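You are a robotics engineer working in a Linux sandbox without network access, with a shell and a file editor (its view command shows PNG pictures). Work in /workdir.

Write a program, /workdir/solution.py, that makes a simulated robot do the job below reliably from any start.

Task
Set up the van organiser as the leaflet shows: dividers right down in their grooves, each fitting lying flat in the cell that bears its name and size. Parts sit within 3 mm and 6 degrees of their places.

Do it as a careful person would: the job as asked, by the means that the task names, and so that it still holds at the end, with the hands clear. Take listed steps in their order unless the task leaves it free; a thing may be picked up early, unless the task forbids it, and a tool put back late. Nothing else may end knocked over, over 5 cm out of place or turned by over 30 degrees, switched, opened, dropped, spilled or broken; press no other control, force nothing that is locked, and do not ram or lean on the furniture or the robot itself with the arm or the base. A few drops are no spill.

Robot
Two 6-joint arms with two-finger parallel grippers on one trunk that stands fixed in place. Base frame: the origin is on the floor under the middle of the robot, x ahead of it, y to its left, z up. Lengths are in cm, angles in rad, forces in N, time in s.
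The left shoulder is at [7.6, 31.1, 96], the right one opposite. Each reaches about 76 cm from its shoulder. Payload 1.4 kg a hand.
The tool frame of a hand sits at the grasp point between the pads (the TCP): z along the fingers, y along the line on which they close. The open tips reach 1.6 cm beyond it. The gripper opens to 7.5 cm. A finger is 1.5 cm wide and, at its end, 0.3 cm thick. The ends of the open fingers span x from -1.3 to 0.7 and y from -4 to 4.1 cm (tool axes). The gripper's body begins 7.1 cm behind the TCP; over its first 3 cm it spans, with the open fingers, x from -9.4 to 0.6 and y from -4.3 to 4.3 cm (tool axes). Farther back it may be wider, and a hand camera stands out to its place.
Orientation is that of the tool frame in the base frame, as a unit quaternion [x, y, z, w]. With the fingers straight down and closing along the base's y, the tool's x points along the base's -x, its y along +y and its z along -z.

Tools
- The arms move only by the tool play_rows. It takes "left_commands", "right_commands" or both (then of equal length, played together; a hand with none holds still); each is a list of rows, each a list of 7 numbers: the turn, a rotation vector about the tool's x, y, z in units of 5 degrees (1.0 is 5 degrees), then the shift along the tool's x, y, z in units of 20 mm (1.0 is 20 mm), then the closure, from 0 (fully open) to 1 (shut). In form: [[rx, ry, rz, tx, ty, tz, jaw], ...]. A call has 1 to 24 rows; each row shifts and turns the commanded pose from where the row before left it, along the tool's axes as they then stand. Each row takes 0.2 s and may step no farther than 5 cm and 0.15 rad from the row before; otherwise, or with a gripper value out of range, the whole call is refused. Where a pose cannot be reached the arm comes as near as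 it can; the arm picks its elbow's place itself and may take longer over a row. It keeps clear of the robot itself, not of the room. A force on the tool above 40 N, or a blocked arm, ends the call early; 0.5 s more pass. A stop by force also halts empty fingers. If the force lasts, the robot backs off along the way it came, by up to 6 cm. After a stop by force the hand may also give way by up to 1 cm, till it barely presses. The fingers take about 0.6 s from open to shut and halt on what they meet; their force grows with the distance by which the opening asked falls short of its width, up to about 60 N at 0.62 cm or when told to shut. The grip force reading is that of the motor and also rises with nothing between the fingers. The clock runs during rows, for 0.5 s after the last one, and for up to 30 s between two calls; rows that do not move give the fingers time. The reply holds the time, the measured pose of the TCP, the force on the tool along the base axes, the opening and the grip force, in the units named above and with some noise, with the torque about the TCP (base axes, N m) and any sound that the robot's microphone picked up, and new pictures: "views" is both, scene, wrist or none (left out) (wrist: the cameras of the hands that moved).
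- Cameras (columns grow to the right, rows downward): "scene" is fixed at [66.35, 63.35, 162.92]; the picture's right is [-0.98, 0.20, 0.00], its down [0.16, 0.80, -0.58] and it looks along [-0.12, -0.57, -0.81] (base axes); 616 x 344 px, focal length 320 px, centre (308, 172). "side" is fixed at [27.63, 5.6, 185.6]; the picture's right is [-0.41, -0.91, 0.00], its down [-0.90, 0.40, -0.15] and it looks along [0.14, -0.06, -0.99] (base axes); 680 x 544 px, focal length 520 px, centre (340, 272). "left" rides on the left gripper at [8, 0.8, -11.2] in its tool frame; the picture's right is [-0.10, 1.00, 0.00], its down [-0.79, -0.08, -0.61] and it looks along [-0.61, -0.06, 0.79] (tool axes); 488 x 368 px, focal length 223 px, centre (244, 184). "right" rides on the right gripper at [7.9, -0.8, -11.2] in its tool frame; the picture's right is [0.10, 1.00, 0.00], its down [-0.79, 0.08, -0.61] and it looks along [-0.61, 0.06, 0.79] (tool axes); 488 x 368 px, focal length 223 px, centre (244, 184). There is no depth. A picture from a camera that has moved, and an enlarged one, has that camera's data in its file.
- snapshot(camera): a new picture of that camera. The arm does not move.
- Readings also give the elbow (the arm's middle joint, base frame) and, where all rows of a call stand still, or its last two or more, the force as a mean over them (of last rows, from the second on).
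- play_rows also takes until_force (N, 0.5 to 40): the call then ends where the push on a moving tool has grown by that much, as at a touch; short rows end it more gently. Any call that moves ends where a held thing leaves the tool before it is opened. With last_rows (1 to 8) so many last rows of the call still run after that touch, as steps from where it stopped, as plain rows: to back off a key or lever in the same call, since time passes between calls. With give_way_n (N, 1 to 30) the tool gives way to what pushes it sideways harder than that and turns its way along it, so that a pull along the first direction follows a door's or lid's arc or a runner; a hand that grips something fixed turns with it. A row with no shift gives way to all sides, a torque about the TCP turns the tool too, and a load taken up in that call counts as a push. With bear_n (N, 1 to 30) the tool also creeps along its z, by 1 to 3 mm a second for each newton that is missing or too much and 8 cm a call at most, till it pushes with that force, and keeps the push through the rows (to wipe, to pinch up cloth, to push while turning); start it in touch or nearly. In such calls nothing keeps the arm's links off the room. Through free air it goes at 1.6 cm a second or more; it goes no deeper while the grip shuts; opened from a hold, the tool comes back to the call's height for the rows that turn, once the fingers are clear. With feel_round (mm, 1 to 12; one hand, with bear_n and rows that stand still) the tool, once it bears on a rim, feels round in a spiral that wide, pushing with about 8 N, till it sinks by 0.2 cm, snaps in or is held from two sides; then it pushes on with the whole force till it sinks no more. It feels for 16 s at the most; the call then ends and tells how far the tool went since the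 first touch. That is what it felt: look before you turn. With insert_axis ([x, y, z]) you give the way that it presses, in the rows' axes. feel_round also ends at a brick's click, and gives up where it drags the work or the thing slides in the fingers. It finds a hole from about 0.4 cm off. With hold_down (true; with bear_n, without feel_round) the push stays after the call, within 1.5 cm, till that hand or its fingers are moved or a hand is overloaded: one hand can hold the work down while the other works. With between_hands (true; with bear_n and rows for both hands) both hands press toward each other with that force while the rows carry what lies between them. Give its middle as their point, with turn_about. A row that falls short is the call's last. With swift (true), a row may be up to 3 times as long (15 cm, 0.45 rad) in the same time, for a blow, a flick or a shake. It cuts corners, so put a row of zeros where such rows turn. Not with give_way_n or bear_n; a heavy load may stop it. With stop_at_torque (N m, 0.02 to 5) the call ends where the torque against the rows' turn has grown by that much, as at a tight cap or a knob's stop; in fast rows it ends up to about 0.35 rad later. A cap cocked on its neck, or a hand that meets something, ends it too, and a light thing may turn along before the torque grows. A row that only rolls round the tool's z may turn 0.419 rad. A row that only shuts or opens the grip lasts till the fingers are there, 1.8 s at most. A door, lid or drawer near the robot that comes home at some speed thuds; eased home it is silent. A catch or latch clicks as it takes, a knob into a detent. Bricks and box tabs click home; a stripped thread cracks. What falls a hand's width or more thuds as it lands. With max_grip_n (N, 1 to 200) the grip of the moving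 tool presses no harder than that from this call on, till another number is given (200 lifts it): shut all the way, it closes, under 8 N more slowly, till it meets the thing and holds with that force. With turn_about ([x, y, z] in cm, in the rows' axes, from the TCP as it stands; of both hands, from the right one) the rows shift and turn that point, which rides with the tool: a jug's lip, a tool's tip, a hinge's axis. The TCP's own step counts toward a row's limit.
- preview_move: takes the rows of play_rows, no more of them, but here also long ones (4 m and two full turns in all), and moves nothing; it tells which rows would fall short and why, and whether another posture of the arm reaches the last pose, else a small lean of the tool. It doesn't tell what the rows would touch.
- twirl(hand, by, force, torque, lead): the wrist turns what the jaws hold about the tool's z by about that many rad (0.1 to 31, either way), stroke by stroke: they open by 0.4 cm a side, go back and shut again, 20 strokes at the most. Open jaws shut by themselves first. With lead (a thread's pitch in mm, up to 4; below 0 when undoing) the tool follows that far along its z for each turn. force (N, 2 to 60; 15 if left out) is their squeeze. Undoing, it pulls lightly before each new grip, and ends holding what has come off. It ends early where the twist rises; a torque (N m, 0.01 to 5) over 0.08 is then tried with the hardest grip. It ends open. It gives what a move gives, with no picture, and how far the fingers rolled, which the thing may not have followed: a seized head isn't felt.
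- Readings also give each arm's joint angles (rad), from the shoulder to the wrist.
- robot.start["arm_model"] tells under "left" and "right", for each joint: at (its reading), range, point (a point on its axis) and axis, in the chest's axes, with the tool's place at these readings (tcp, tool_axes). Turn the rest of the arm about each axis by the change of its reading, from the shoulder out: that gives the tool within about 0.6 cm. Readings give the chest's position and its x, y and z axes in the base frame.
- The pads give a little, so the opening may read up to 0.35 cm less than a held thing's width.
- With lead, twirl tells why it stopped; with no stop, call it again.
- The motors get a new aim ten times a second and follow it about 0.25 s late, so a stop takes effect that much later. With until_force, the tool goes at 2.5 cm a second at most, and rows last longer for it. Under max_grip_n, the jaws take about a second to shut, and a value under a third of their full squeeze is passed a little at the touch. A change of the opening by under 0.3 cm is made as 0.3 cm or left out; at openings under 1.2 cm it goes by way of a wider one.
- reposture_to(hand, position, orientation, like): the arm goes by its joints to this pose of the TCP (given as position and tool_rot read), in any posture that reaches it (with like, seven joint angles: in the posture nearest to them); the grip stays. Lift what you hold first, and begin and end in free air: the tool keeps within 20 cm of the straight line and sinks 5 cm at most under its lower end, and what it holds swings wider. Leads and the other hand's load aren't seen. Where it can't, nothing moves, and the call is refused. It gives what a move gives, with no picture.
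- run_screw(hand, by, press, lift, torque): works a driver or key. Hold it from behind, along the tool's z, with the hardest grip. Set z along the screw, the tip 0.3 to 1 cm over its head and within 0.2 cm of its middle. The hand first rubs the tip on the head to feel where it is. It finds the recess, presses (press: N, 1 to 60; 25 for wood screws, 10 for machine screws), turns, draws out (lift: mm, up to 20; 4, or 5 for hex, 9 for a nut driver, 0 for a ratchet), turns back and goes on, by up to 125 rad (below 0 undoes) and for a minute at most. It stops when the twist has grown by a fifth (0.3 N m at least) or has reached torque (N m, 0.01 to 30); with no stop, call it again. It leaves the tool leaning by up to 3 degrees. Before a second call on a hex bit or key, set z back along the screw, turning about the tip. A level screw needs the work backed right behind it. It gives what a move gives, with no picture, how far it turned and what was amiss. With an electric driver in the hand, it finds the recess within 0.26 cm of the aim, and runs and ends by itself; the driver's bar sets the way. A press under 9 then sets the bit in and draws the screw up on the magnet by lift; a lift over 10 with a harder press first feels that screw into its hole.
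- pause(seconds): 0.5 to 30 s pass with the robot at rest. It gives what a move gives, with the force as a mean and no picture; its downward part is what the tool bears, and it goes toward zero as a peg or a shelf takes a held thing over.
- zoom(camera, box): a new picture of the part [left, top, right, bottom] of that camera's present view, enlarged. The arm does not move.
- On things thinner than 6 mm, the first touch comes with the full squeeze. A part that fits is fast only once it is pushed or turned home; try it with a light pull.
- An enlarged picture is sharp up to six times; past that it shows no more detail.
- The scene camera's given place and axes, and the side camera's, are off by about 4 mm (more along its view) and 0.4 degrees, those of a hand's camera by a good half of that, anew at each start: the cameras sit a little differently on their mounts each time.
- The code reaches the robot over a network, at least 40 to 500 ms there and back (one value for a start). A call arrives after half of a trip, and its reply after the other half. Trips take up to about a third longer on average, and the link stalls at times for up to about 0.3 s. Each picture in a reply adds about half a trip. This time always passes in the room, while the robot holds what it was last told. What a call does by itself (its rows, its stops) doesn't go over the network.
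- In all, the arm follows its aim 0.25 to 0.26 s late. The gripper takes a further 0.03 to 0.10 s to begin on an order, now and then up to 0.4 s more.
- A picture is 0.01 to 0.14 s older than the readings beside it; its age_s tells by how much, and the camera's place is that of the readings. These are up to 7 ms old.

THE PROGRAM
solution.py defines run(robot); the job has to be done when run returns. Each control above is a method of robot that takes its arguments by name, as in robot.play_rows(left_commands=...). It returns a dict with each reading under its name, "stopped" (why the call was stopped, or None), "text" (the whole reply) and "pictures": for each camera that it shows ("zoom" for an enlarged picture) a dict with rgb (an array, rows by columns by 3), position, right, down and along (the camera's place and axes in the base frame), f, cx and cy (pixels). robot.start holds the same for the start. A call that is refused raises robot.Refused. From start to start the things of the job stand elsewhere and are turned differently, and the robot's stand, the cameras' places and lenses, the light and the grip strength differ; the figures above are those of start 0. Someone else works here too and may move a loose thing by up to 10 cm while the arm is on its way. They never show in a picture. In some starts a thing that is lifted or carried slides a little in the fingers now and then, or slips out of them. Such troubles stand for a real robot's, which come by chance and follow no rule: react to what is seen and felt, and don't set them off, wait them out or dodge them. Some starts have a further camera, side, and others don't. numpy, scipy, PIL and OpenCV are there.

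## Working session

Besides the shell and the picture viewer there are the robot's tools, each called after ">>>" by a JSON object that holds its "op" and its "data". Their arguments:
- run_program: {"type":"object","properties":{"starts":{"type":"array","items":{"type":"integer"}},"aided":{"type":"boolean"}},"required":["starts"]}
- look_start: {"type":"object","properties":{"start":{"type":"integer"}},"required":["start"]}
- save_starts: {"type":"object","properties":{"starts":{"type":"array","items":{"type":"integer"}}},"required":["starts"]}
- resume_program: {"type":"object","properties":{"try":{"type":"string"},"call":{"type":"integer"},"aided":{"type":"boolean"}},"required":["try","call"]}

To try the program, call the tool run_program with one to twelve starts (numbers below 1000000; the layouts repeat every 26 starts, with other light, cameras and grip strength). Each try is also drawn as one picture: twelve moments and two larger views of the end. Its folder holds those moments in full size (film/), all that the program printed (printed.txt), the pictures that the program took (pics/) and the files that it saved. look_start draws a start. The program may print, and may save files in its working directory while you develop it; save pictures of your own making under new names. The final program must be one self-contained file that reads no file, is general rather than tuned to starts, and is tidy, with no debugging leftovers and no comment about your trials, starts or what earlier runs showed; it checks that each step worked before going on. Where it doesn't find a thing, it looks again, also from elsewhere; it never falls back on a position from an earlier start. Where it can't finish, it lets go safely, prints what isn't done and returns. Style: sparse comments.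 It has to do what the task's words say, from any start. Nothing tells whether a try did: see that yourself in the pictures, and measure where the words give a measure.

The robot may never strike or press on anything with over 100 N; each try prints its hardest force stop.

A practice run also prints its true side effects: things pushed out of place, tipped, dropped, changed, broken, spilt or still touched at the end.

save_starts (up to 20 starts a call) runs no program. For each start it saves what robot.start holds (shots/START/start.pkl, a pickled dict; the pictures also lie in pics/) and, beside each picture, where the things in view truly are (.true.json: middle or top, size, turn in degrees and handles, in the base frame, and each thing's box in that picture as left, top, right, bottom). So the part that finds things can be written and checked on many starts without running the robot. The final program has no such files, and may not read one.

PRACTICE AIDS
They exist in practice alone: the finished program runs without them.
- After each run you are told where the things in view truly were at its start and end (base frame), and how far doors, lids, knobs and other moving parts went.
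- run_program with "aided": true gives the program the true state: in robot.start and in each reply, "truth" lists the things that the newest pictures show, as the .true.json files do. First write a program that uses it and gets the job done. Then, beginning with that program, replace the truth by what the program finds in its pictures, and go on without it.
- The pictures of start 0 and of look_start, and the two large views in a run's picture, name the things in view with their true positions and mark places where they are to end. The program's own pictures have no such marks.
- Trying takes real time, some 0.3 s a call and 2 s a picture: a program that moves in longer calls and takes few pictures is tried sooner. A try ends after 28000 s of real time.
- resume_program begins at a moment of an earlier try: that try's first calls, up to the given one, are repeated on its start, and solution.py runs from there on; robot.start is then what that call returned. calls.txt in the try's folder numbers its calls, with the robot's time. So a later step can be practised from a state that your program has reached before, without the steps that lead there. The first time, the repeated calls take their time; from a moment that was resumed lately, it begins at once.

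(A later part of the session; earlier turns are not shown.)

```bash
cd /workdir; ls; ls dev src runs | head -150; wc -l src/*.py; cat solution.py; cat dev/wrap.py; cat dev/inject.py
```

```text
dev
pics
runs
shots
solution.py
src
start0
view
dev:
__pycache__
aik.py
ba.py
build.py
cal.pkl
cal1.py
cal2.pkl
cal2.py
cal3.py
common.py
data.py
ed.py
ex.py
h1.py
inject.py
kin.py
log.txt
mont.py
ns.py
p1.py
p2.py
p3.py
prof.py
q1.py
q2.py
q3.py
q4.py
rig.py
t1.py
t10.py
t11.py
t2.py
t3.py
t4.py
t5.py
t6.py
t7.py
t8.py
t9.py
trayfit0.py
vis0.py
wrap.py

runs:
003_start0
004_start0
005_start0
006_start0
006_start1
006_start6
007_start0
008_start6
009_start6
010_start6
011_start0
011_start12
011_start2
011_start25
011_start4
011_start9
012_start4
012_start9
013_start1
013_start17
013_start5
013_start9
014_start4
014_start9
015_start4
015_start9
016_start4
016_start9
017_start9
018_start3
018_start7
019_start1
019_start22
019_start4
019_start8

src:
__pycache__
a_base.py
b_things.py
c_arm.py
d_view.py
dbgtool.py
e_find.py
f_plan.py
g_look.py
h_job.py
   144 src/a_base.py
   304 src/b_things.py
   245 src/c_arm.py
   283 src/d_view.py
    17 src/dbgtool.py
   336 src/e_find.py
   155 src/f_plan.py
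   265 src/g_look.py
   356 src/h_job.py
  2105 total
import sys; sys.path[:0]=['/workdir/src','/workdir/dev']
from wrap import *
import sys,builtins,os; sys.path[:0]=['/workdir/src','/workdir/dev']
from dbgtool import *
from h_job import *
S={'n':0,'o':None}
def tname(f): return 'yellow divider' if f.kind=='divider' else ('large ' if f.size==22 else 'small ')+f.kind
def terr(f,P,T):
    if not T or S['o'] is None: return ''
    m=apply(P,f.middle[None])[0];ts=[t for t in T if t['name']==tname(f)]
    if not ts: return 'not in truth'
    t=min(ts,key=lambda t:norm(np.array(t['centre'])-S['o']-m));c=m-(np.array(t['centre'])-S['o']);tr=[u for u in T if u['name']=='van organiser'];J=S['job'];w=''
    if tr and J.in_tray(P): dt=J.tray[:2,3]-(np.array(tr[0]['centre'])-S['o'])[:2];w=' tray %s %.1f/%.0f'%((dt*10).round(1),np.degrees(np.arctan2(J.tray[1,0],J.tray[0,0])),tr[0]['yaw']+90)
    per={'cross':90,'coupling':180,'divider':180}.get(f.kind,360)
    R=P[:3,:3]@rot(-EZ*np.pi/2*(f.kind in('tee','elbow','divider')))
    y=(np.degrees(np.arctan2(R[1,0],R[0,0]))-t['yaw']+per/2)%per-per/2
    return 'ERR %s yaw %.1f tilt %.0f/%s'%((c*10).round(1),y,np.degrees(abs(np.arcsin(P[2,0])) if f.kind=='coupling' else np.arccos(min(1,P[2,2]))),t['tilt'])+w
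def note(tag,v,f,P,share,others):
    S['n']+=1;d=untwist(inv(f.pose)@P)*[10,10,10,57,57,57]
    dbg('   ',S['n'],tag,f.name,'%.2f'%share,'d',d.round(1),terr(f,P,v.truth))
    im=v.rgb.copy()
    for Q,col in ((f.pose,(0,0,255)),(P,(255,0,0))):
        pts,uv,n,k=edges_in_view(v,f.edges(Q,v.eye),others)
        for u in uv: cv2.circle(im,tuple(int(x) for x in (u-.5)*8),7,col,-1,cv2.LINE_AA,3)
    cv2.putText(im,'%d %s %s %.2f'%(S['n'],tag,f.name,share),(4,16),0,.55,(255,255,255),2)
    os.makedirs('n',exist_ok=True);Image.fromarray(im.clip(0,255).astype(np.uint8)).save('n/%03d.jpg'%S['n'],quality=88)
    dump('note',v.picture,v.pose,v.mount,v.width,v.truth,S['n'],tag,f.name,f.pose,P,share,[(p.name,p.pose) for p in S['job'].parts if p is not f])
builtins.note=note
_i=Job.__init__
def init(self,robot):
    _i(self,robot);S['job']=self
    o=inv(self.arms[0].model.base0)[:3,3];S['o']=np.array([round((o[0]-1.3)/5)*5+1.3,round((o[1]-2)/5)*5+2,73.2])
    dv=[t for t in robot.start.get('truth',[]) if 'div' in t['name']]
    if dv: S['o'][0]=dv[0]['centre'][0]+8.5;S['o'][1]=min([(t['centre'][1]-y for t in dv[:1] for y in RACK_Y)][0],key=lambda y:abs(y-S['o'][1]))
    dbg('origin',S['o'],o)
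Job.__init__=init
def truly(job,arm):
    T=arm.reply.get('truth')
    if not T or not arm.load: return ''
    arm.carry();return terr(arm.load,arm.load.pose,T)
builtins.truly=truly

LAST={}
def watch_truth(T):
    """Logs things that moved without being held."""
    if not T: return
    J=S['job'];held=[tname(a.load) for a in J.arms if a.load]
    for name in {t['name'] for t in T}:
        ts=[t for t in T if t['name']==name]
        if 'div' in name: continue
        c=np.array(ts[0]['centre'])
        if name in LAST and name not in held and norm(c-LAST[name][0])>0.35 and not LAST[name][1]: dbg('MOVED',name,LAST[name][0]-S['o'],'->',c-S['o'],ts[0].get('tilt'),ts[0].get('yaw'))
        LAST[name]=c,name in held
builtins.watch_truth=watch_truth
import h_job
h_job.PATIENCE=3400
_d=builtins.dbg
def dbg2(*a):
    _d(*a)
    if str(a[0]).startswith('TROUBLE'):
        S['t']=S.get('t',0)+1
        if S['t']>16: h_job.PATIENCE=0
builtins.dbg=dbg2

import json
if os.path.exists('/workdir/dev/inject.py'): exec(open('/workdir/dev/inject.py').read())
# practice only: lets go of dividers in mid air, to try the recovery
_place=Job.place
def place(self,part,move):
    arm=move.arm;k=S.setdefault('drops',0);seed=int(abs(self.robot.start['left_position'][0])*100)
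    if part.kind=='divider' and not getattr(part,'dropped',0) and k<3:
        part.dropped=1;S['drops']+=1;rng=np.random.default_rng(seed+k)
        t=[1.0,0.0,0.6][(k+seed)%3]
        goal=moved(between(arm.tool,moved(move.place@inv(arm.grip),5.3*EZ),t),[rng.normal(0,.5),rng.normal(0,1.5),rng.uniform(0,2)])
        goal=frame(rot(rng.normal(0,.08,3))@goal[:3,:3],goal[:3,3])
        self.travel(arm,arm.joints(goal));dbg('DROP',t,part.pose[:3,3])
        arm.load=None;arm.open_to(3,rest=6);self.lose(part);raise Trouble('dropped for practice')
    return _place(self,part,move)
Job.place=place
_put=Job.put
def put(self,part,share):
    if part is self.dividers[3]: raise Hopeless('end of practice')
    return _put(self,part,share)
Job.put=put
```

```bash
cd /workdir; cat src/h_job.py
```

```text
from g_look import *  #DEV

# ---------------------------------------------------------------- the job

PATIENCE = 7000  # seconds


class Job(Bench):
    def opening(self, arm, tool, away, width, part):
        """As wide as the fingers can open here with room to spare."""
        tools = moved(tool, np.outer((0, 1, 2), away))
        rooms = [clearance(self.solids(part), tools, hand_balls(width + play, arm.side), 0.3).min() + 0.01 * play
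                 for play in (PLAY, 1.4, 2.0)]
        return min(7.5, width + (PLAY, 1.4, 2.0)[np.argmax(rooms)])

    def home_in(self, arm, part, edgewise):
        """Corrects the pose of a part that the hand is about to take."""
        view, others = self.look_closely(arm, part), self.solids(part)
        if part.kind == 'divider':
            pose, share = fit_part(part, part.pose, [view], others, YELLOW, FACE_ON if edgewise else EDGE_ON)
        else:
            pose, share = best_fit(fit_part(part, part.pose, [view], others, s, NUDGED) for s in (FINE, ROUGH[2:] + FINE))
        note('home', view, part, pose, share, others)  #DBG
        if share < part.PROOF - 0.1:
            raise Trouble(f'the {part.name} has gone')
        self.correct(part, pose)

    def pick(self, part, move):
        arm, grasp, planned = move.arm, move.grasp, part.pose
        tips = apply(grasp.pose, 1.2 * EZ[None])
        edgewise = part.kind == 'divider' and grasp.width > 1

        def stance(back, up=0):
            """The planned grasp, following the part's place and heading but not its slant."""
            turn = rot(EZ * rotvec(part.pose[:3, :3] @ planned[:3, :3].T)[2]) @ planned[:3, :3]
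            R = turn @ grasp.pose[:3, :3]
            return frame(R, apply(part.pose, tips)[0] - 1.2 * R[:, 2] + back * turn @ grasp.away + up * EZ)

        self.use(arm)
        width = self.opening(arm, stance(0), planned[:3, :3] @ grasp.away, grasp.width, part)
        arm.closure = 1 - width / 7.5
        self.travel(arm, arm.joints(stance(2.5, 2.5)))
        for back in (2.5, 0):
            self.home_in(arm, part, edgewise)
            room = clearance(self.solids(part), stance(0)[None], hand_balls(width, arm.side))[0]
            if room < -0.2 or gap(planned, part.pose)[1] > 0.15 or joint_room(arm.joints(stance(0))) < 0.01:
                raise Trouble(f'the {part.name} lies differently')
            arm.line(stance(back), 0.7)
            arm.settle(stance(back), EZ, tries=4 if back else 6)
        dbg('    at', (untwist(inv(stance(0)) @ arm.tool) * [10, 10, 10, 57, 57, 57]).round(1))  #DBG
        if gap(arm.tool, stance(0))[0] > 0.7:
            raise Trouble('the hand met something')
        if edgewise:
            arm.settle(stance(0), EZ, (0.15, 0.15, 0.2, 0.012, 0.012, 0.03), 6)
            arm.line(stance(-0.7), 0.25, free=False)
            dbg('    pressed', (untwist(inv(stance(0)) @ arm.tool) * [10, 10, 10, 57, 57, 57]).round(1), arm.reply[arm.name + '_wrist_force'])  #DBG
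        arm.open_to(0, max_grip_n=25 if edgewise else 200)
        dbg('    shut', arm.width, grasp.width, (untwist(inv(stance(0)) @ arm.tool) * [10, 10, 10, 57, 57, 57]).round(1))  #DBG
        if not max(0.07, grasp.width - 0.5) < arm.width < grasp.width + (0.04 if grasp.width < 3 else 0.3):
            arm.open_to(width)
            raise Trouble(f'the {part.name} was missed')
        grip = inv(arm.tool) @ part.pose
        arm.take(part, moved(grip, -EY * apply(grip, tips)[0, 1]))
        giver, low = self.other(arm), arm.tool
        if giver.load:
            giver.load = None
            giver.open_to(giver.width + 2)
            giver.line(giver.tool @ flat(0, 0, -5))
            self.use(arm)
        self.rise(arm)
        if part.kind == 'divider' and self.in_tray(planned) and planned[2, 3] < RIM:
            self.look(arm)
            if self.tray_lost:
                arm.line(low, 0.5, free=False)
                raise Trouble('the divider is stuck in the tray')

    def rise(self, arm):
        """Straight up, till the fingers and what they hold are over the tray's rim."""
        part = arm.load
        lowest = min(s.bounds[0, 2] for s in part.solids(part.pose)) if part else arm.tool[2, 3] - 1.6
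        if lowest < FLOOR + LIFT:
            arm.line(moved(arm.tool, EZ * max(1.5, FLOOR + LIFT - lowest)))

    def fit_held(self, arm, views, tries):
        """The first good fit of the held part by ever wider searches, or else the best."""
        part = arm.load
        pose, share, others = part.pose, 0.0, self.solids(part)
        for stages, spread in tries:
            if share < part.PROOF + 0.12:
                fit = fit_part(part, part.pose, views, others, stages, spread, inv(arm.grip) @ flat(0, 0, 1.2))
                pose, share = fit if fit[1] > share + 0.1 else (pose, share)
        for view in views: note('grip', view, part, pose, share, others)  #DBG
        return pose, share

    def check_grip(self, arm):
        """Whether the hand's own camera shows the fitting about where it was in the fingers."""
        part = arm.load
        pose, share = self.fit_held(arm, [self.look_closely(arm, part)], [(FINE, GRIPPED / 2), (FINE, GRIPPED)])
        if share > part.PROOF:
            arm.take(part, inv(arm.tool) @ pose)
        return share > part.PROOF

    def check_from_side(self, arm):
        """Sees with the other hand how the part sits in the fingers."""
        part = arm.load
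        if part.kind == 'divider':
            self.look(arm)
            views, tries = [], [(stages + YELLOW[2:], IN_PLANE) for stages in ([], ROUGH)]
        else:
            views, tries = [self.look_closely(arm, part)], [(FINE, GRIPPED), (ROUGH + FINE, 3 * GRIPPED), (2 * ROUGH + FINE, SWUNG)]
        views.append(self.look_closely(self.other(arm), part, guide=False))
        pose, share = self.fit_held(arm, views, tries)
        if share > part.PROOF - 0.1:
            arm.take(part, inv(arm.tool) @ pose)

    def lay(self, arm, part, place, careful):
        def stance(up):
            return moved(place() @ inv(arm.grip), up * EZ)

        arm.line(stance(0.9), 0.7)
        if not self.check_grip(arm) and careful:
            raise Trouble(f'the {part.name} has slid in the fingers')
        arm.line(stance(0.1), 0.5)
        arm.settle(stance(0.04), apply(arm.grip, part.middle[None])[0], (0.06, 0.06, 0.08, 0.03, 0.03, 0.02))
        dbg('    down', (untwist(inv(place()) @ part.pose) * [10, 10, 10, 57, 57, 57]).round(1), arm.reply[arm.name + '_wrist_force'])  #DBG
        if part.pose[2, 3] > place()[2, 3] + 0.6:
            raise Trouble(f'the {part.name} does not go down')

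    def slot(self, arm, part, place):
        """The near corner goes in first and up to its wall, so that the far corner clears the other wall."""
        near = -np.sign(place()[:3, 0] @ self.tray[:3, 0])
        corners = Divider.HALF * [[near, 0, -1], [-near, 0, -1]]

        def stance(depth, shift, lean):
            turn = frame(rot(EY * near * rad(lean)), corners[0] + [near * shift, 0, RIM - FLOOR - depth])
            return place() @ turn @ flat(*-corners[0]) @ inv(arm.grip)

        arm.line(stance(-0.5, -0.2, 5), 0.5)
        self.check_from_side(arm)
        point = apply(arm.grip, corners)[0]
        arm.settle(stance(-0.3, -0.2, 5), point, (0.08, 0.06, 0.15, 0.03, 0.012, 0.012))
        for depth, shift, lean, tries in ((0.4, -0.2, 5, 2), (0.42, 0.12, 5, 2), (1.3, 0.18, 5, 0), (2.3, 0.2, 0, 0)):
            goal = stance(depth, shift, lean)
            arm.line(goal, 0.3, free=False)
            arm.settle(goal, point, (0.12, 0.15, 0.12, 0.04, 0.02, 0.02), tries)
            arm.settle(goal, point, (0.24, 0.22, 0.35, 0.04, 0.03, 0.02), 3 * (depth < 2))
            short = apply(arm.tool, point[None])[0] - apply(goal, point[None])[0]
            dbg('    slot', depth, (short * 10).round(1), (untwist(inv(goal) @ arm.tool)[3:] * 57).round(1), arm.reply[arm.name + '_wrist_force'], truly(self, arm))  #DBG
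            if depth < 2 and (short[2] > 0.7 or abs(short[1]) > 0.4):
                raise Trouble('the divider is not in its groove')
        self.check_from_side(arm)
        ends = apply(inv(place()) @ part.pose, corners) - corners
        dbg('    ends', ends.ravel() * 10)  #DBG
        if np.abs(ends[:, 1]).max() > 0.3 or ends[:, 2].max() > 2.6:
            raise Trouble('the divider is not in its groove')

    def stages(self, part, cells=True):
        """Places where a part can wait."""
        if part.kind != 'divider':
            places = free_places(part, self.solids(part), self.arms, self.tray, self.rng)
            return [place for place in places if cells or not self.in_tray(place)]
        places = self.tray @ np.array([groove(-1, y) for y in SPARE_GROOVES])
        return places[clearance(self.shapes(self.parts, part), places, part.balls) > 0.5]

    def place_for_grip(self, arm, grasp, places):
        """The best of the places for the held part as it sits in the fingers, or None."""
        part = arm.load
        held = Grasps(inv(arm.grip)[None], grasp.away[None], np.array([grasp.width - 0.4]), 0)
        options = [place @ turn for place in places for turn in part.turns]
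        solids = self.solids(part)
        best = cheapest([grasp_costs(arm, held, moved(place, 0.15 * EZ), solids, 0.01)[0] for place in options], 1)
        return options[best[0]] if len(best) else None

    def place(self, part, move):
        """Sets the held part down as planned or, if that won't work, wherever it can wait."""
        arm, spot, tray = move.arm, move.place, move.tray

        def place():
            return self.tray @ inv(tray) @ spot if self.in_tray(spot) else spot

        for attempt in range(7):
            try:
                self.find_tray([arm])
                if attempt > 3 or self.place_for_grip(arm, move.grasp, [place()]) is None:
                    spare = self.place_for_grip(arm, move.grasp, self.stages(part))
                    spot, tray = (spot, tray) if spare is None else (spare, self.tray)
                    self.use(arm)
                self.travel(arm, arm.joints(moved(place() @ inv(arm.grip), (LIFT + 0.3) * EZ)))
                if part.kind == 'divider' or not self.check_grip(arm):
                    side = unit(EZ - 1.1 * arm.side * self.tray[:3, 1])
                    self.aim([self.other(arm)], part.pose[:3, 3] - 1.8 * EZ, (29, 33, 38, 25), side=side)
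                    self.check_from_side(arm)
                if self.place_for_grip(arm, move.grasp, [place()]) is None and attempt < 2:
                    raise Trouble(f'the {part.name} has slid in the fingers')
                self.slot(arm, part, place) if part.kind == 'divider' else self.lay(arm, part, place, attempt < 1)
                break
            except Trouble as trouble:
                dbg('TROUBLE placing', part.name, trouble)  #DBG
                if not arm.holding:
                    raise trouble
                self.rise(arm)
        else:
            raise Trouble(f'the {part.name} could not be set down')
        away = place()[:3, :3] @ move.grasp.away
        arm.load, part.pose = None, place()
        if part.kind != 'divider':
            arm.open_to(arm.width + 0.4, rest=5)  # a gap so small that nothing rolls away
        arm.open_to(self.opening(arm, arm.tool, away, move.grasp.width, part))
        arm.line(moved(arm.tool, 2.5 * away), 0.7)
        self.rise(arm)

    def let_go(self):
        """Lowers whatever is held till it touches, opens and brings the hands up."""
        for arm in self.arms:
            with contextlib.suppress(Trouble):
                if arm.holding:
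                    steps = moved(arm.tool, -np.outer(np.arange(0.25, 25, 0.25), EZ))
                    free = clearance(self.solids(arm.load), steps, arm.balls()) > 0
                    arm.line(steps[free.argmin()], 0.5, free=False)
            with contextlib.suppress(Trouble):
                if arm.load:
                    if not arm.holding:
                        self.lose(arm.load)
                    arm.load = None
                    arm.open_to(arm.width + PLAY)
                self.rise(arm)

    def hold_out(self, part):
        """Takes a fallen divider in any way and holds it upright in the air. Returns the hand that is to take it over."""
        g, solids = part.makeshift, self.solids(part)
        costs = np.array([g.cost + self.wariness(part, arm, g) + grasp_costs(arm, g, part.pose, solids) for arm in self.arms])
        if not np.isfinite(costs.min()):
            raise Trouble('the hands cannot get at the divider')
        k, i = np.unravel_index(costs.argmin(), costs.shape)
        giver, taker = self.arms[k], self.arms[1 - k]
        dbg('PUT hold out', giver.name, costs.min(), part.pose[:3, 3], part.pose[:3, 1], g[i].width, g[i].pose[:3, 3], g[i].pose[:3, 2])  #DBG
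        part.failed.append((giver, g[i].pose))
        self.pick(part, Move(arm=giver, grasp=g[i]))
        q = plan_handover(giver, taker, self.obstacles(giver), self.rng)
        if q is None:
            raise Trouble('the divider cannot be handed over')
        self.travel(giver, q)
        if not self.inspect(part):
            raise Trouble('the divider has slid in the fingers')
        return taker

    def wariness(self, part, arm, grasps):
        """The added cost of grasps like those that have failed, and of those in the other hand's way."""
        cost = sum(4 * np.exp(-norm(grasps.pose[:, :3, :3] - pose[:3, :3], axis=(1, 2)) / 0.4)
                   for failed, pose in part.failed if failed is arm)
        for back in (0, 3) * bool(self.other(arm).load):
            tools = part.pose @ moved(grasps.pose, back * grasps.away)
            room = clearance(self.other(arm).solids(), tools, hand_balls(2.2, arm.side))
            cost = cost + np.where(room > 0.1, 2 * np.exp(-np.abs(room) / 0.5), np.inf)
        return cost

    def shift(self, part, direct=True):
        """One pick and place, towards the part's target."""
        def plan(arms):
            return plan_move(arms, part, self.tray @ part.target, self.solids(part), self.stages(part, direct), direct,
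                             functools.partial(self.wariness, part))

        move = plan(self.arms)
        if part.kind == 'divider' and move.arm is None:
            move = plan([self.hold_out(part)])
        elif part.kind != 'divider' and move.cost > 9:
            add_grasps(self.arms, part, self.solids(part), self.rng)
            move = plan(self.arms)
        part.hemmed_in = move.arm is None
        if part.hemmed_in:
            raise Trouble(f'the hands cannot get at the {part.name}')
        move.tray = self.tray
        dbg('PUT', part.name, move.arm.name, round(move.cost, 1), 'from', part.pose[:3, 3].round(1), 'to', move.place[:3, 3].round(1), 'w', move.grasp.width, 'z', (part.pose @ move.grasp.pose)[:3, 2], max(a.reply['clock'] for a in self.arms))  #DBG
        part.failed.append((move.arm, move.grasp.pose))
        self.pick(part, move)
        self.place(part, move)
        part.failed.pop()

    def in_the_way(self, part):
        """A stray part that lies in this one's place or, where the hands can't get at this one, beside it."""
        for other in self.parts:
            if other is not part and other.pose is not None and not self.in_place(other):
                at_target, beside = clearance(self.shapes([other]), np.array([self.tray @ part.target, part.pose]), part.balls, 9)
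                if at_target < -0.1 or (part.hemmed_in and other.kind != 'divider' and beside < 4):
                    part.hemmed_in = False
                    return other
        return None

    def in_place(self, part, share=1.0):
        """Whether a part is within that share of the allowed error."""
        if part.pose is None:
            return False
        targets = self.tray @ part.target @ part.turns
        target = targets[gap(targets, part.pose)[1].argmin()]
        off = apply(inv(target) @ part.pose, part.middle[None])[0] - part.middle
        return norm(off) < 0.3 * share and gap(target, part.pose)[1] < rad(6) * share

    def locate(self, part):
        if self.clock > PATIENCE:
            raise Hopeless('it is taking too long')
        self.find_tray(self.arms)
        return (part.pose is not None and self.inspect(part)) or self.search(part)

    def set_aside(self, part):
        for _ in range(3):
            try:
                return self.locate(part) and self.shift(part, direct=False)
            except Trouble as trouble:
                dbg('TROUBLE', part.name, trouble)  #DBG
                self.let_go()

    def is_done(self, part, share):
        """Whether a part is seen in its place. One that seems only just off gets a second look."""
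        return any(self.locate(part) and self.in_place(part, share) for k in range(2) if k == 0 or self.in_place(part, 2.2))

    def put(self, part, share):
        """Looks and moves by turns till the part is seen in its place. Returns how many moves it began."""
        for moves in range(9):
            try:
                if self.is_done(part, share if moves < 3 else 0.87) or part.pose is None or moves == 8:
                    dbg('DONE', part.name, moves, self.clock)  #DBG
                    break
                other = self.in_the_way(part)
                self.set_aside(other) if other else self.shift(part)
            except Trouble as trouble:
                dbg('TROUBLE', part.name, trouble)  #DBG
                self.let_go()
        return moves

    def work(self):
        self.survey()
        for part in self.fittings:
            with contextlib.suppress(Trouble):
                if part.kind == 'coupling' and self.locate(part) and abs(part.pose[2, 0]) > 0.1:
                    self.set_aside(part)
        for share in (0.7, 0.87, 0.87, 0.87):
            dbg('ROUND')  #DBG
            if not sum(self.put(part, share) for part in self.parts):
                break

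    def finish(self):
        self.let_go()
        for arm in self.arms:
            with contextlib.suppress(Trouble):
                self.park(arm)
        left = [part.name for part in self.parts if not self.in_place(part)]
        print('Not in place: ' + ', '.join(left) if left else 'All dividers and fittings are in place.')


def run(robot):
    job = Job(robot)
    try:
        job.work()
    except (Trouble, Hopeless, robot.Refused) as trouble:
        print(f'Stopped: {trouble}.')
    job.finish()
```

```bash
cd /workdir; cat src/a_base.py src/b_things.py
```

```text
"""Sets up the van organiser: six dividers, then the large and the small fittings.

All places are in the tray's frame: origin under its middle, x to the far row, y to the left, cm.
"""
import collections
import contextlib
import functools
import itertools

import cv2
import numpy as np
from scipy.ndimage import gaussian_filter, gaussian_filter1d
from scipy.optimize import linear_sum_assignment
from scipy.spatial.transform import Rotation

rad = np.radians
norm = np.linalg.norm
EX, EY, EZ = np.eye(3)
DOWN = np.diag([-1.0, 1.0, -1.0])


class Trouble(Exception):
    """A step did not work."""


class Hopeless(Exception):
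    """There is no point in trying further."""


# ---------------------------------------------------------------- geometry

def rot(v):
    v = np.array(v, float)
    return Rotation.from_rotvec(v.reshape(-1, 3)).as_matrix().reshape(v.shape[:-1] + (3, 3))


def rotvec(R):
    return Rotation.from_matrix(np.array(R).reshape(-1, 3, 3)).as_rotvec().reshape(R.shape[:-2] + (3,))


def frame(R=np.eye(3), p=(0, 0, 0)):
    R, p = np.asarray(R, float), np.asarray(p, float)
    T = np.zeros(np.broadcast_shapes(R.shape[:-2], p.shape[:-1]) + (4, 4))
    T[..., :3, :3], T[..., :3, 3], T[..., 3, 3] = R, p, 1
    return T


def flat(x, y, z, yaw=0.0):
    return frame(rot(EZ * yaw), (x, y, z))


def inv(T):
    R = np.swapaxes(T[..., :3, :3], -1, -2)
    return frame(R, -(R @ T[..., :3, 3:])[..., 0])


def twist(v):
    return frame(rot(v[..., 3:]), v[..., :3])


def untwist(T):
    return np.concatenate([T[..., :3, 3], rotvec(T[..., :3, :3])], -1)


def moved(T, shift):
    return frame(T[..., :3, :3], T[..., :3, 3] + shift)


def apply(T, points):
    return points @ np.swapaxes(T[..., :3, :3], -1, -2) + T[..., None, :3, 3]


def unit(v):
    return v / np.maximum(norm(v, axis=-1, keepdims=True), 1e-9)


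def dot(a, b):
    return (a * b).sum(-1)


def between(A, B, t):
    """Poses on the straight way from A to B."""
    t = np.asarray(t, float)[..., None]
    turn = rotvec(A[:3, :3].T @ B[:3, :3])
    return frame(A[:3, :3] @ rot(t * turn), A[:3, 3] + t * (B[:3, 3] - A[:3, 3]))


def gap(A, B):
    """Distance and angle between poses."""
    d = untwist(inv(A) @ B)
    return norm(d[..., :3], axis=-1), norm(d[..., 3:], axis=-1)


def box_distance(points, box):
    d = np.maximum(box[0] - points, points - box[1])
    return norm(np.maximum(d, 0), axis=-1) + np.minimum(d.max(-1), 0)


# ---------------------------------------------------------------- the arm's links

UPPER, FORE, BEND, WRIST = 26.4, np.hypot(6, 24.5), np.arctan2(6, 24.5), 7.4
LIMITS = np.array([[-2.58, 3.01], [-1.53, 2.05], [0.42, 3.05], [-1.535, 1.535], [0.04, 3.1], [-2.059, 2.059]])


def radial(angle):
    c, s = np.cos(angle), np.sin(angle)
    return np.stack([c, s, 0 * c], -1), np.stack([-s, c, 0 * c], -1)


def forward(q, side):
    """Tool pose in the base frame; side is 1 for the left arm and -1 for the right."""
    out, across = radial(-side * q[..., 0])
    _, q2, q3, q4, q5, q6 = np.moveaxis(q, -1, 0)[..., None]

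    def link(angle):
        return out * np.sin(angle) + EZ * np.cos(angle)

    pitch = q2 + q3 + q4
    wrist = [6, 30 * side, 96] + 2 * out + UPPER * link(q2) + FORE * link(q2 + q3 - BEND) + WRIST * link(pitch)
    z = link(pitch) * np.sin(q5) - side * np.cos(q5) * across
    x = link(pitch + np.pi / 2)
    x = x * np.cos(q6) - side * np.cross(z, x) * np.sin(q6)
    return frame(np.stack([x, np.cross(z, x), z], -1), wrist + 16.63 * z + 4.4 * x)


def inverse(T, side):
    x, z = T[..., :3, 0], T[..., :3, 2]
    wrist = T[..., :3, 3] - 16.63 * z - 4.4 * x - [6, 30 * side, 96]
    yaw = np.arctan2(wrist[..., 1], wrist[..., 0])
    out, across = radial(yaw)
    pitch = np.arctan2(dot(z, out), z[..., 2]) % (2 * np.pi)
    r = dot(wrist, out) - 2 - WRIST * np.sin(pitch)
    h = wrist[..., 2] - WRIST * np.cos(pitch)
    elbow = np.arccos(np.clip((r * r + h * h - UPPER ** 2 - FORE ** 2) / (2 * UPPER * FORE), -1, 1))
    q2 = np.arctan2(r, h) - np.arctan2(FORE * np.sin(elbow), UPPER + FORE * np.cos(elbow))
    x0 = out * np.cos(pitch)[..., None] - EZ * np.sin(pitch)[..., None]
    q5 = np.arccos(np.clip(-side * dot(z, across), -1, 1))
    q6 = -side * np.arctan2(dot(np.cross(x0, x), z), dot(x0, x))
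    return np.stack([-side * yaw, q2, elbow + BEND, pitch - q2 - elbow - BEND, q5, q6], -1)


def joint_room(q):
    return np.minimum(q - LIMITS[:, 0], LIMITS[:, 1] - q).min(-1)

from a_base import *  #DEV

# ---------------------------------------------------------------- the things and the hand

HALF_X, HALF_Y, RIM, FLOOR, ROW = 10.24, 18.28, 3.98, 0.4, 5.05
WALLS = np.array([[[-10.25, -18.3, 0], [-9.95, 18.3, 4]], [[9.95, -18.3, 0], [10.25, 18.3, 4]],
                  [[-0.15, -18.3, 0], [0.15, 18.3, 4]],
                  [[-10.25, 18, 0], [10.25, 18.3, 4]], [[-10.25, -18.3, 0], [10.25, -18, 4]]])
RIBS = np.array([[[x, y - 0.4, 0], [x + 0.45, y + 0.4, 3.9]] for x in (-9.95, -0.6, 0.15, 9.5) for y in range(-12, 13, 3)])
BOARD = np.array([[-17, -42.5, -9], [15, 42.5, 0]])
TABLE = np.array([[-21.3, -56, -9], [60, 90, -1.2]])
BENCH = np.array([[-21.3, -56], [45, 50]])
NEIGHBOURS = np.array([[5.5, 47.5, -2], [60, 90, 5]])
CHOCKS = np.array([[[x - 0.2, y, -1], [x + 0.2, y + 3, 0.5]] for x, y in ((6.5, 35), (8.5, 35), (-10.6, -38), (-12.9, -38))])
TRUNK = np.array([[-40, -45, 0], [15, 45, 98]])  # in the base frame
RACK_X, RACK_Y = -8.5, 23 + 3.4 * np.arange(6)
RAILS = np.array([[[RACK_X - 3, y + d - 0.25, -1], [RACK_X + 3, y + d + 0.25, 1.2]] for y in RACK_Y for d in (-0.4, 0.4)])
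WORK_AREA = np.array([55, 0, 73.2])  # the middle of the bench's top, in the base frame

# Cells of the far row as y and half width of the printed outline; the near row is its mirror image.
CELLS = {'cross': (12, 5.26), 'tee': (1.5, 3.775), 'elbow': (-7.5, 3.775), 'coupling': (-15, 2.312)}
GROOVES, SPARE_GROOVES = {1: (-12, -3, 6), -1: (-6, 3, 12)}, (9, 6, 0, -3, -9)

# A finger in the tool's frame, level by level: z, least x, most x, thickness.
FINGER = np.array([[1.6, -0.6, 0.65, 0.3], [0.75, -1.3, 0.7, 0.4], [-0.3, -2.1, 0.75, 0.55], [-1.5, -3.3, 0.8, 0.85],
                   [-2.9, -4.6, 0.85, 1.4], [-4.2, -6.3, 0.9, 2.05], [-5.3, -9.6, 0.95, 2.5], [-6.8, -9.6, 1.0, 2.5]])
HAND_BOXES = [(-2.1, 0.75, 0.55, -0.3, 1.6), (-4.6, 0.85, 1.4, -2.9, -0.3), (-9.6, 1.0, 2.5, -7, -2.9)]
BODY_BOXES = [[[-9.8, -4.8, -25], [1, 4.8, -6.6]], [[1, -2.2, -13.4], [9.6, 2.2, -10]]]
PLAY = 0.8  # the least by which the fingers open wider than a part


def finger_corners(width, side):
    return np.array([[[x, side * (width / 2 + y), z] for x in (x0, x1) for y in (0, thick)]
                     for z, x0, x1, thick in FINGER])


def shut_hand():
    """Balls that fill the hand, as x, y, z, radius and the side of the finger that they belong to."""
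    balls = [(8.1, 0, -11.5, 1.4, 0), (5.5, 0, -12, 1.0, 0), (3.7, 0, -12, 1.0, 0), (1.5, 0, -12, 1.4, 0)]
    balls += [(-4.4, 0, z, r, 0) for z, r in ((-10.5, 3.4), (-13.5, 3.6), (-17, 4.2), (-21, 4.5))]
    balls += [(x, y, -7.7, 1.3, 0) for x in np.linspace(-8.5, -0.3, 5) for y in np.linspace(-3.5, 3.5, 4)]
    for z in (1.45, 0.95, 0.4, -0.2, -0.8, -1.5, -2.2, -2.9, -3.7, -4.6, -5.6):
        x0, x1, thick = (np.interp(-z, -FINGER[:, 0], FINGER[:, k]) for k in (1, 2, 3))
        for x in np.linspace(x0 + thick / 2, x1 - thick / 2, int((x1 - x0) / (0.3 + 0.6 * thick)) + 1):
            balls += [(x, side * thick / 2, z, thick / 2, side) for side in (1, -1)]
    return np.array(balls)


SHUT_HAND = shut_hand()


def hand_balls(width, side=0):
    balls = SHUT_HAND[:, :4] + np.multiply.outer(np.minimum(width, 7.5) / 2, np.outer(SHUT_HAND[:, 4], (0, 1, 0, 0)))
    balls[..., 0, 1] = 0.8 * side
    return balls


class Solid:
    """A box, or a cylinder along its x."""

    def __init__(self, pose, half, cylinder=False):
        self.pose, self.half, self.cylinder = pose, np.array(half, float), cylinder
        self.bounds = pose[:3, 3] + np.outer((-1, 1), np.abs(pose[:3, :3]) @ self.half)

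    @staticmethod
    def upright(box):
        box = np.array(box, float)
        return Solid(frame(p=box.mean(0)), (box[1] - box[0]) / 2)

    def placed(self, T):
        return Solid(T @ self.pose, self.half, self.cylinder)

    def distance(self, points):
        d = np.abs((points - self.pose[:3, 3]) @ self.pose[:3, :3])
        d = np.c_[d[:, 0], np.hypot(d[:, 1], d[:, 2])] - self.half[:2] if self.cylinder else d - self.half
        return norm(np.maximum(d, 0), axis=1) + np.minimum(d.max(1), 0)

    def outline(self):
        """Points whose hull is the solid."""
        if self.cylinder:
            a = np.arange(16) * np.pi / 8
            points = np.c_[np.repeat([-1, 1], 16), np.tile(np.cos(a), 2), np.tile(np.sin(a), 2)]
        else:
            points = np.array(list(itertools.product((-1, 1), repeat=3)))
        return apply(self.pose, points * self.half)


TRAY = [Solid.upright(box) for box in (*WALLS, *RIBS, [[-10, -18, 0], [10, 18, FLOOR]])]


def clearance(solids, poses, balls, enough=2.0):
    """The least distance between the solids and the balls, for each pose of the balls."""
    points = apply(poses, balls[..., :3])
    shape = points.shape[:2]
    points, radius = points.reshape(-1, 3), np.broadcast_to(balls[..., 3], shape).ravel()
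    least = np.full(len(points), enough)
    low, high = (points - (radius + enough)[:, None]).T.copy(), (points + (radius + enough)[:, None]).T.copy()
    span = low.min(1, initial=np.inf), high.max(1, initial=-np.inf)
    for solid in solids:
        (x0, y0, _), (x1, y1, top) = solid.bounds
        if (solid.bounds[1] > span[0]).all() and (solid.bounds[0] < span[1]).all():
            near = np.nonzero((low[2] < top) & (low[0] < x1) & (high[0] > x0) & (low[1] < y1) & (high[1] > y0))[0]
            least[near] = np.minimum(least[near], solid.distance(points[near]) - radius[near])
    return least.reshape(shape).min(1)


def ray_meets(solids, points, way, steps):
    probes = (points[:, None] + steps[:, None] * way[:, None]).reshape(-1, 3)
    return np.min([s.distance(probes) for s in solids], 0).reshape(len(points), len(steps)).min(1) < -0.02


class Grasps:
    """Poses of the tool on a part, the way out of each, the width held and a cost."""

    def __init__(self, pose, away, width, cost):
        self.pose, self.away, self.width, self.cost = pose, away, width, cost

    def __getitem__(self, i):
        return Grasps(*[values[i] for values in vars(self).values()])

    def __add__(self, other):
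        return Grasps(*map(np.concatenate, zip(vars(self).values(), vars(other).values())))


def tool_turn(yaw, pitch, roll=0.0):
    return rot(np.multiply.outer(roll, EX)) @ rot(np.multiply.outer(yaw, EZ)) @ rot(np.multiply.outer(pitch, -EY)) @ DOWN


def grid(*axes):
    return np.array(list(itertools.product(*axes)), float).T


class Fitting:
    """A press fitting. Its origin is where its arms meet; they lie in its xy plane."""

    ARMS = {'cross': (0, 90, 180, 270), 'tee': (0, 90, 270), 'elbow': (0, 270), 'coupling': (0, 180)}
    PROOF = 0.5  # the least share of agreement with a picture that counts as having found it
    RING = {'cross': 2.285, 'tee': 2.085, 'elbow': 2.04, 'coupling': 1.135}  # how far out a sleeve's dark line lies

    def __init__(self, kind, size):
        self.kind, self.size, self.name = kind, size, f'{kind} {size}'
        self.radius, self.waist, length = (1.298, 1.13, 1.667) if size == 22 else (0.965, 0.85, 1.512)
        self.ring = self.RING[kind]
        self.sleeve = self.ring - 0.66, self.ring + length
        self.reach = self.sleeve[1] + 0.15
        self.arms = rot(np.outer(rad(self.ARMS[kind]), EZ))
        tips = self.arms[:, :, 0] * self.reach
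        self.middle = (np.maximum(tips.max(0), self.radius) + np.minimum(tips.min(0), -self.radius)) / 2
        self.balls = np.array([[*(s * arm[:, 0]), self.radius + 0.1] for arm in self.arms
                               for s in np.linspace(0.3, self.reach - 0.6, 4)])
        self.points = np.array([arm @ (s, y * self.waist, z * self.waist) for arm in self.arms
                                for s in np.linspace(0.6, self.reach - 0.2, 5) for y, z in ((1, 0), (0, 1), (-1, 0), (0, -1))])
        self.turns = frame(self.arms if kind == 'cross' else self.arms[:1])
        if kind == 'coupling':
            self.turns = frame(np.array([arm @ rot(EX * a) for arm in self.arms for a in rad((0, -14, 14, -28, 28))]))
        row = 1 if size == 22 else -1
        self.target = moved(flat(row * ROW, row * CELLS[kind][0], FLOOR + self.radius), -self.middle)
        self.pose, self.last, self.eyes, self.failed, self.hemmed_in = None, None, [], [], False
        self.grasps = self.sample_grasps(np.random.default_rng(0))

    def solids(self, pose):
        solids = []
        for arm in self.arms:
            start = 0.3 if self.kind == 'elbow' else 0
            for a, b, r in ((self.sleeve[0] - 0.12, self.sleeve[1], self.radius), (start, self.reach, self.waist)):
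                solids.append(Solid(pose @ frame(arm, arm[:, 0] * (a + b) / 2), ((b - a) / 2, r, r), True))
        if self.kind == 'elbow':
            solids.append(Solid(pose @ flat(0.25, -0.25, 0, rad(45)), (0.6, self.waist, self.waist), True))
        return solids

    def edges(self, pose, eye):
        """Visible edge points, with direction, outward side and kind: 0 outline, 1 step, 2 dark line."""
        rows = []
        (inner, outer), r = self.sleeve, self.radius
        for arm in pose[:3, :3] @ self.arms:
            axis, origin = arm[:, 0], pose[:3, 3]
            across = (eye - origin) - dot(eye - origin, axis) * axis
            front, side = unit(across), unit(np.cross(axis, across))
            limb = np.arccos(min(0.9, r / norm(across)))
            for s, a in itertools.product(np.linspace(inner + 0.25, outer - 0.15, 8), (limb, -limb)):
                n = front * np.cos(a) + side * np.sin(a)
                rows.append(np.r_[origin + s * axis + r * n, axis, n, 0])
            open_end = dot(eye - origin - outer * axis, axis) > 0
            for a in np.linspace(-np.pi, np.pi, 30, endpoint=False):
                n, along = front * np.cos(a) + side * np.sin(a), side * np.cos(a) - front * np.sin(a)
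                facing = abs(a) < limb
                if facing or open_end:
                    rows.append(np.r_[origin + outer * axis + r * n, along, axis + 0.3 * n * (not facing), facing and open_end])
                if abs(a) < limb - 0.3:
                    rows.append(np.r_[origin + self.ring * axis + r * n, along, axis, 2])
        rows = np.array(rows)
        solids, way = self.solids(pose), unit(eye - rows[:, :3])
        hidden = ray_meets(solids, rows[:, :3], way, np.arange(0.3, 8, 0.4))
        backed = ray_meets(solids, rows[:, :3] + 0.2 * rows[:, 6:9], -way, np.arange(-0.4, 8, 0.4))
        rows[(rows[:, 9] == 0) & backed, 9] = 1
        rows = rows[~hidden]
        return rows[:, :3], rows[:, 3:6], rows[:, 6:9], rows[:, 9]

    @staticmethod
    def colour(view):
        return view.grey

    def upright(self, pose):
        """The same place, by the fitting's symmetry with its z pointing up."""
        if self.kind != 'coupling':
            axis = unit(np.array([1.0, -(self.kind == 'elbow'), 0]))
            return pose @ frame(rot(axis * np.pi * (pose[2, 2] < 0)))
        x, y = pose[:3, 0], unit(np.cross(EZ, pose[:3, 0]))
        return frame(np.c_[x, y, np.cross(x, y)], pose[:3, 3])

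    def sample_grasps(self, rng, count=9000):
        """Across a sleeve or, for some, along an arm from its end to the end or the back opposite."""
        pitch, roll = rad(rng.uniform(-35, 78, count)), rad(rng.normal(0, 14, count)).clip(-0.62, 0.62)
        back, depth = rng.uniform(0.55, 1.9, count), rng.uniform(0.2, 0.8, count)
        k = rng.integers(len(self.arms), size=count)
        arms = self.arms[k]
        point = arms[:, :, 0] * (self.reach - back)[:, None]
        width = np.full(count, 2 * self.radius)
        cost = 5 * roll ** 2 + 3 * (back - 1.3) ** 2
        if self.kind != 'cross':
            end = rng.random(count) < 0.25
            along = self.arms[k * (self.kind == 'elbow')][end, :, 0]
            behind = self.reach if self.kind == 'coupling' else self.waist
            point[end], width[end] = along * (self.reach - behind) / 2, self.reach + behind
            if self.kind == 'elbow':
                point[end] += 0.5 * self.arms[1 - k[end], :, 0]
            arms[end] = self.arms[k * (self.kind == 'elbow')][end] @ rot(EZ * np.pi / 2)
            roll[end] *= 0.35
            cost[end] = 2.5 + 1.5 * (self.kind == 'elbow') + 50 * roll[end] ** 2
        R = arms @ tool_turn(np.pi * rng.integers(2, size=count), pitch, roll)
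        away = (arms @ rot(np.outer(roll, EX)))[:, :, 2]
        tips = point - away * (depth - 0.5 * np.abs(np.sin(pitch)))[:, None]
        pose = frame(R, tips - 1.5 * R[:, :, 2])
        lever = norm(point - self.arms[:, :, 0].mean(0) * self.reach * 0.55, axis=1)
        room = clearance(self.solids(np.eye(4)), pose, hand_balls(width + PLAY))
        cost += (pitch - 0.1) ** 2 + 0.15 * lever + 6 * (depth - 0.65) ** 2 + 2 * np.exp(-np.maximum(room, 0) / 0.12)
        return Grasps(pose, away, width, cost)[room > 0.08]


class Divider:
    """A plate along its x, upright when its z is. Its two lower corners are bevelled."""

    HALF = np.array([4.85, 0.1, 1.8])
    PROOF = 0.6
    name, kind = 'divider', 'divider'
    middle = np.zeros(3)
    turns = frame(rot([[0, 0, 0], [0, 0, np.pi]]))
    balls = np.array([[x, 0, z, 0.5] for x in np.linspace(-4.5, 4.5, 9) for z in (-1.4, 0, 1.4)])
    points = grid(np.linspace(-4.65, 4.65, 10), [0], np.linspace(-1.6, 1.6, 4)).T

    def __init__(self, target):
        self.pose, self.last, self.eyes, self.failed, self.hemmed_in = None, None, [], [], False
        self.target = target
        self.grasps = self.by_faces(0, np.arange(-3, 3.1, 1), np.arange(-10, 51, 4))
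        self.makeshift = self.by_edges()
        for side in range(4):
            self.makeshift += self.by_faces(side, (-3, -2, 2, 3) if side % 2 == 0 else (-0.8, 0, 0.8), np.arange(-50, 51, 10))

    def by_faces(self, side, places, pitches):
        """Grasps over one edge; side 0 is the top."""
        flip, pitch, x = grid((0, np.pi), rad(pitches), places)
        R, turn = tool_turn(flip, pitch), frame(rot(EY * side * np.pi / 2))
        tip = np.c_[x, 0 * x, 0 * x + self.HALF[0 if side % 2 else 2] - 1.25]
        cost = (pitch - 0.15) ** 2 + 0.06 * x ** 2
        return Grasps(turn @ frame(R, tip - 1.6 * R[:, :, 2]), np.tile(turn[:3, 2], (len(x), 1)), 0 * x + 0.2, cost)

    def by_edges(self):
        """Grasps with the very tips on the two long edges, for a plate that lies on its face."""
        face, flip, pitch, x = grid((1, -1), (0, np.pi), rad(np.arange(-30, 46, 5)), np.arange(-3.5, 3.6, 0.5))
        R, turn = tool_turn(flip, pitch), frame(rot(np.outer(face, EX) * np.pi / 2))
        tip = np.c_[x, 0 * x, 0.05 + 0.62 * np.abs(np.sin(pitch))]
        cost = 1 + 8 * pitch ** 2 + 0.4 * (np.abs(x) - 1.8) ** 2
        return Grasps(turn @ frame(R, tip - 1.6 * R[:, :, 2]), turn[:, :3, 2], 0 * x + 2 * self.HALF[2], cost)

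    def solids(self, pose):
        return [Solid(pose, self.HALF)]

    def edges(self, pose, eye):
        """Points of the outline (kind 0) and of the corners between lit faces (1), with direction and outward side."""
        rows, local = [], apply(inv(pose), eye[None])[0]
        for k, a, b in itertools.product(range(3), (1, -1), (1, -1)):
            along, u, v = np.roll(np.eye(3), -k, 0) * [[1], [a], [b]]
            facing = [local @ n > abs(n) @ self.HALF for n in (u, v)]
            if any(facing) and (k == 1 or not all(facing)):
                for s in np.linspace(-1, 1, (14, 2, 5)[k]) * (0.88, 0.4, 0.72)[k]:
                    rows.append(np.r_[(s * along + u + v) * self.HALF, along, u + v * (not all(facing)), all(facing)])
        rows, R = np.array(rows), pose[:3, :3]
        return apply(pose, rows[:, :3]), rows[:, 3:6] @ R.T, rows[:, 6:9] @ R.T, rows[:, 9]

    @staticmethod
    def colour(view):
        return view.yellow

    @staticmethod
    def upright(pose):
        return pose @ frame(rot(EX * np.pi * (pose[2, 2] < -0.9)))


def groove(row, y):
    return flat(row * ROW, y, FLOOR + Divider.HALF[2])


SEATS = np.array([groove(row, y) @ turn for row in (1, -1) for y in range(-12, 13, 3) for turn in Divider.turns])
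```

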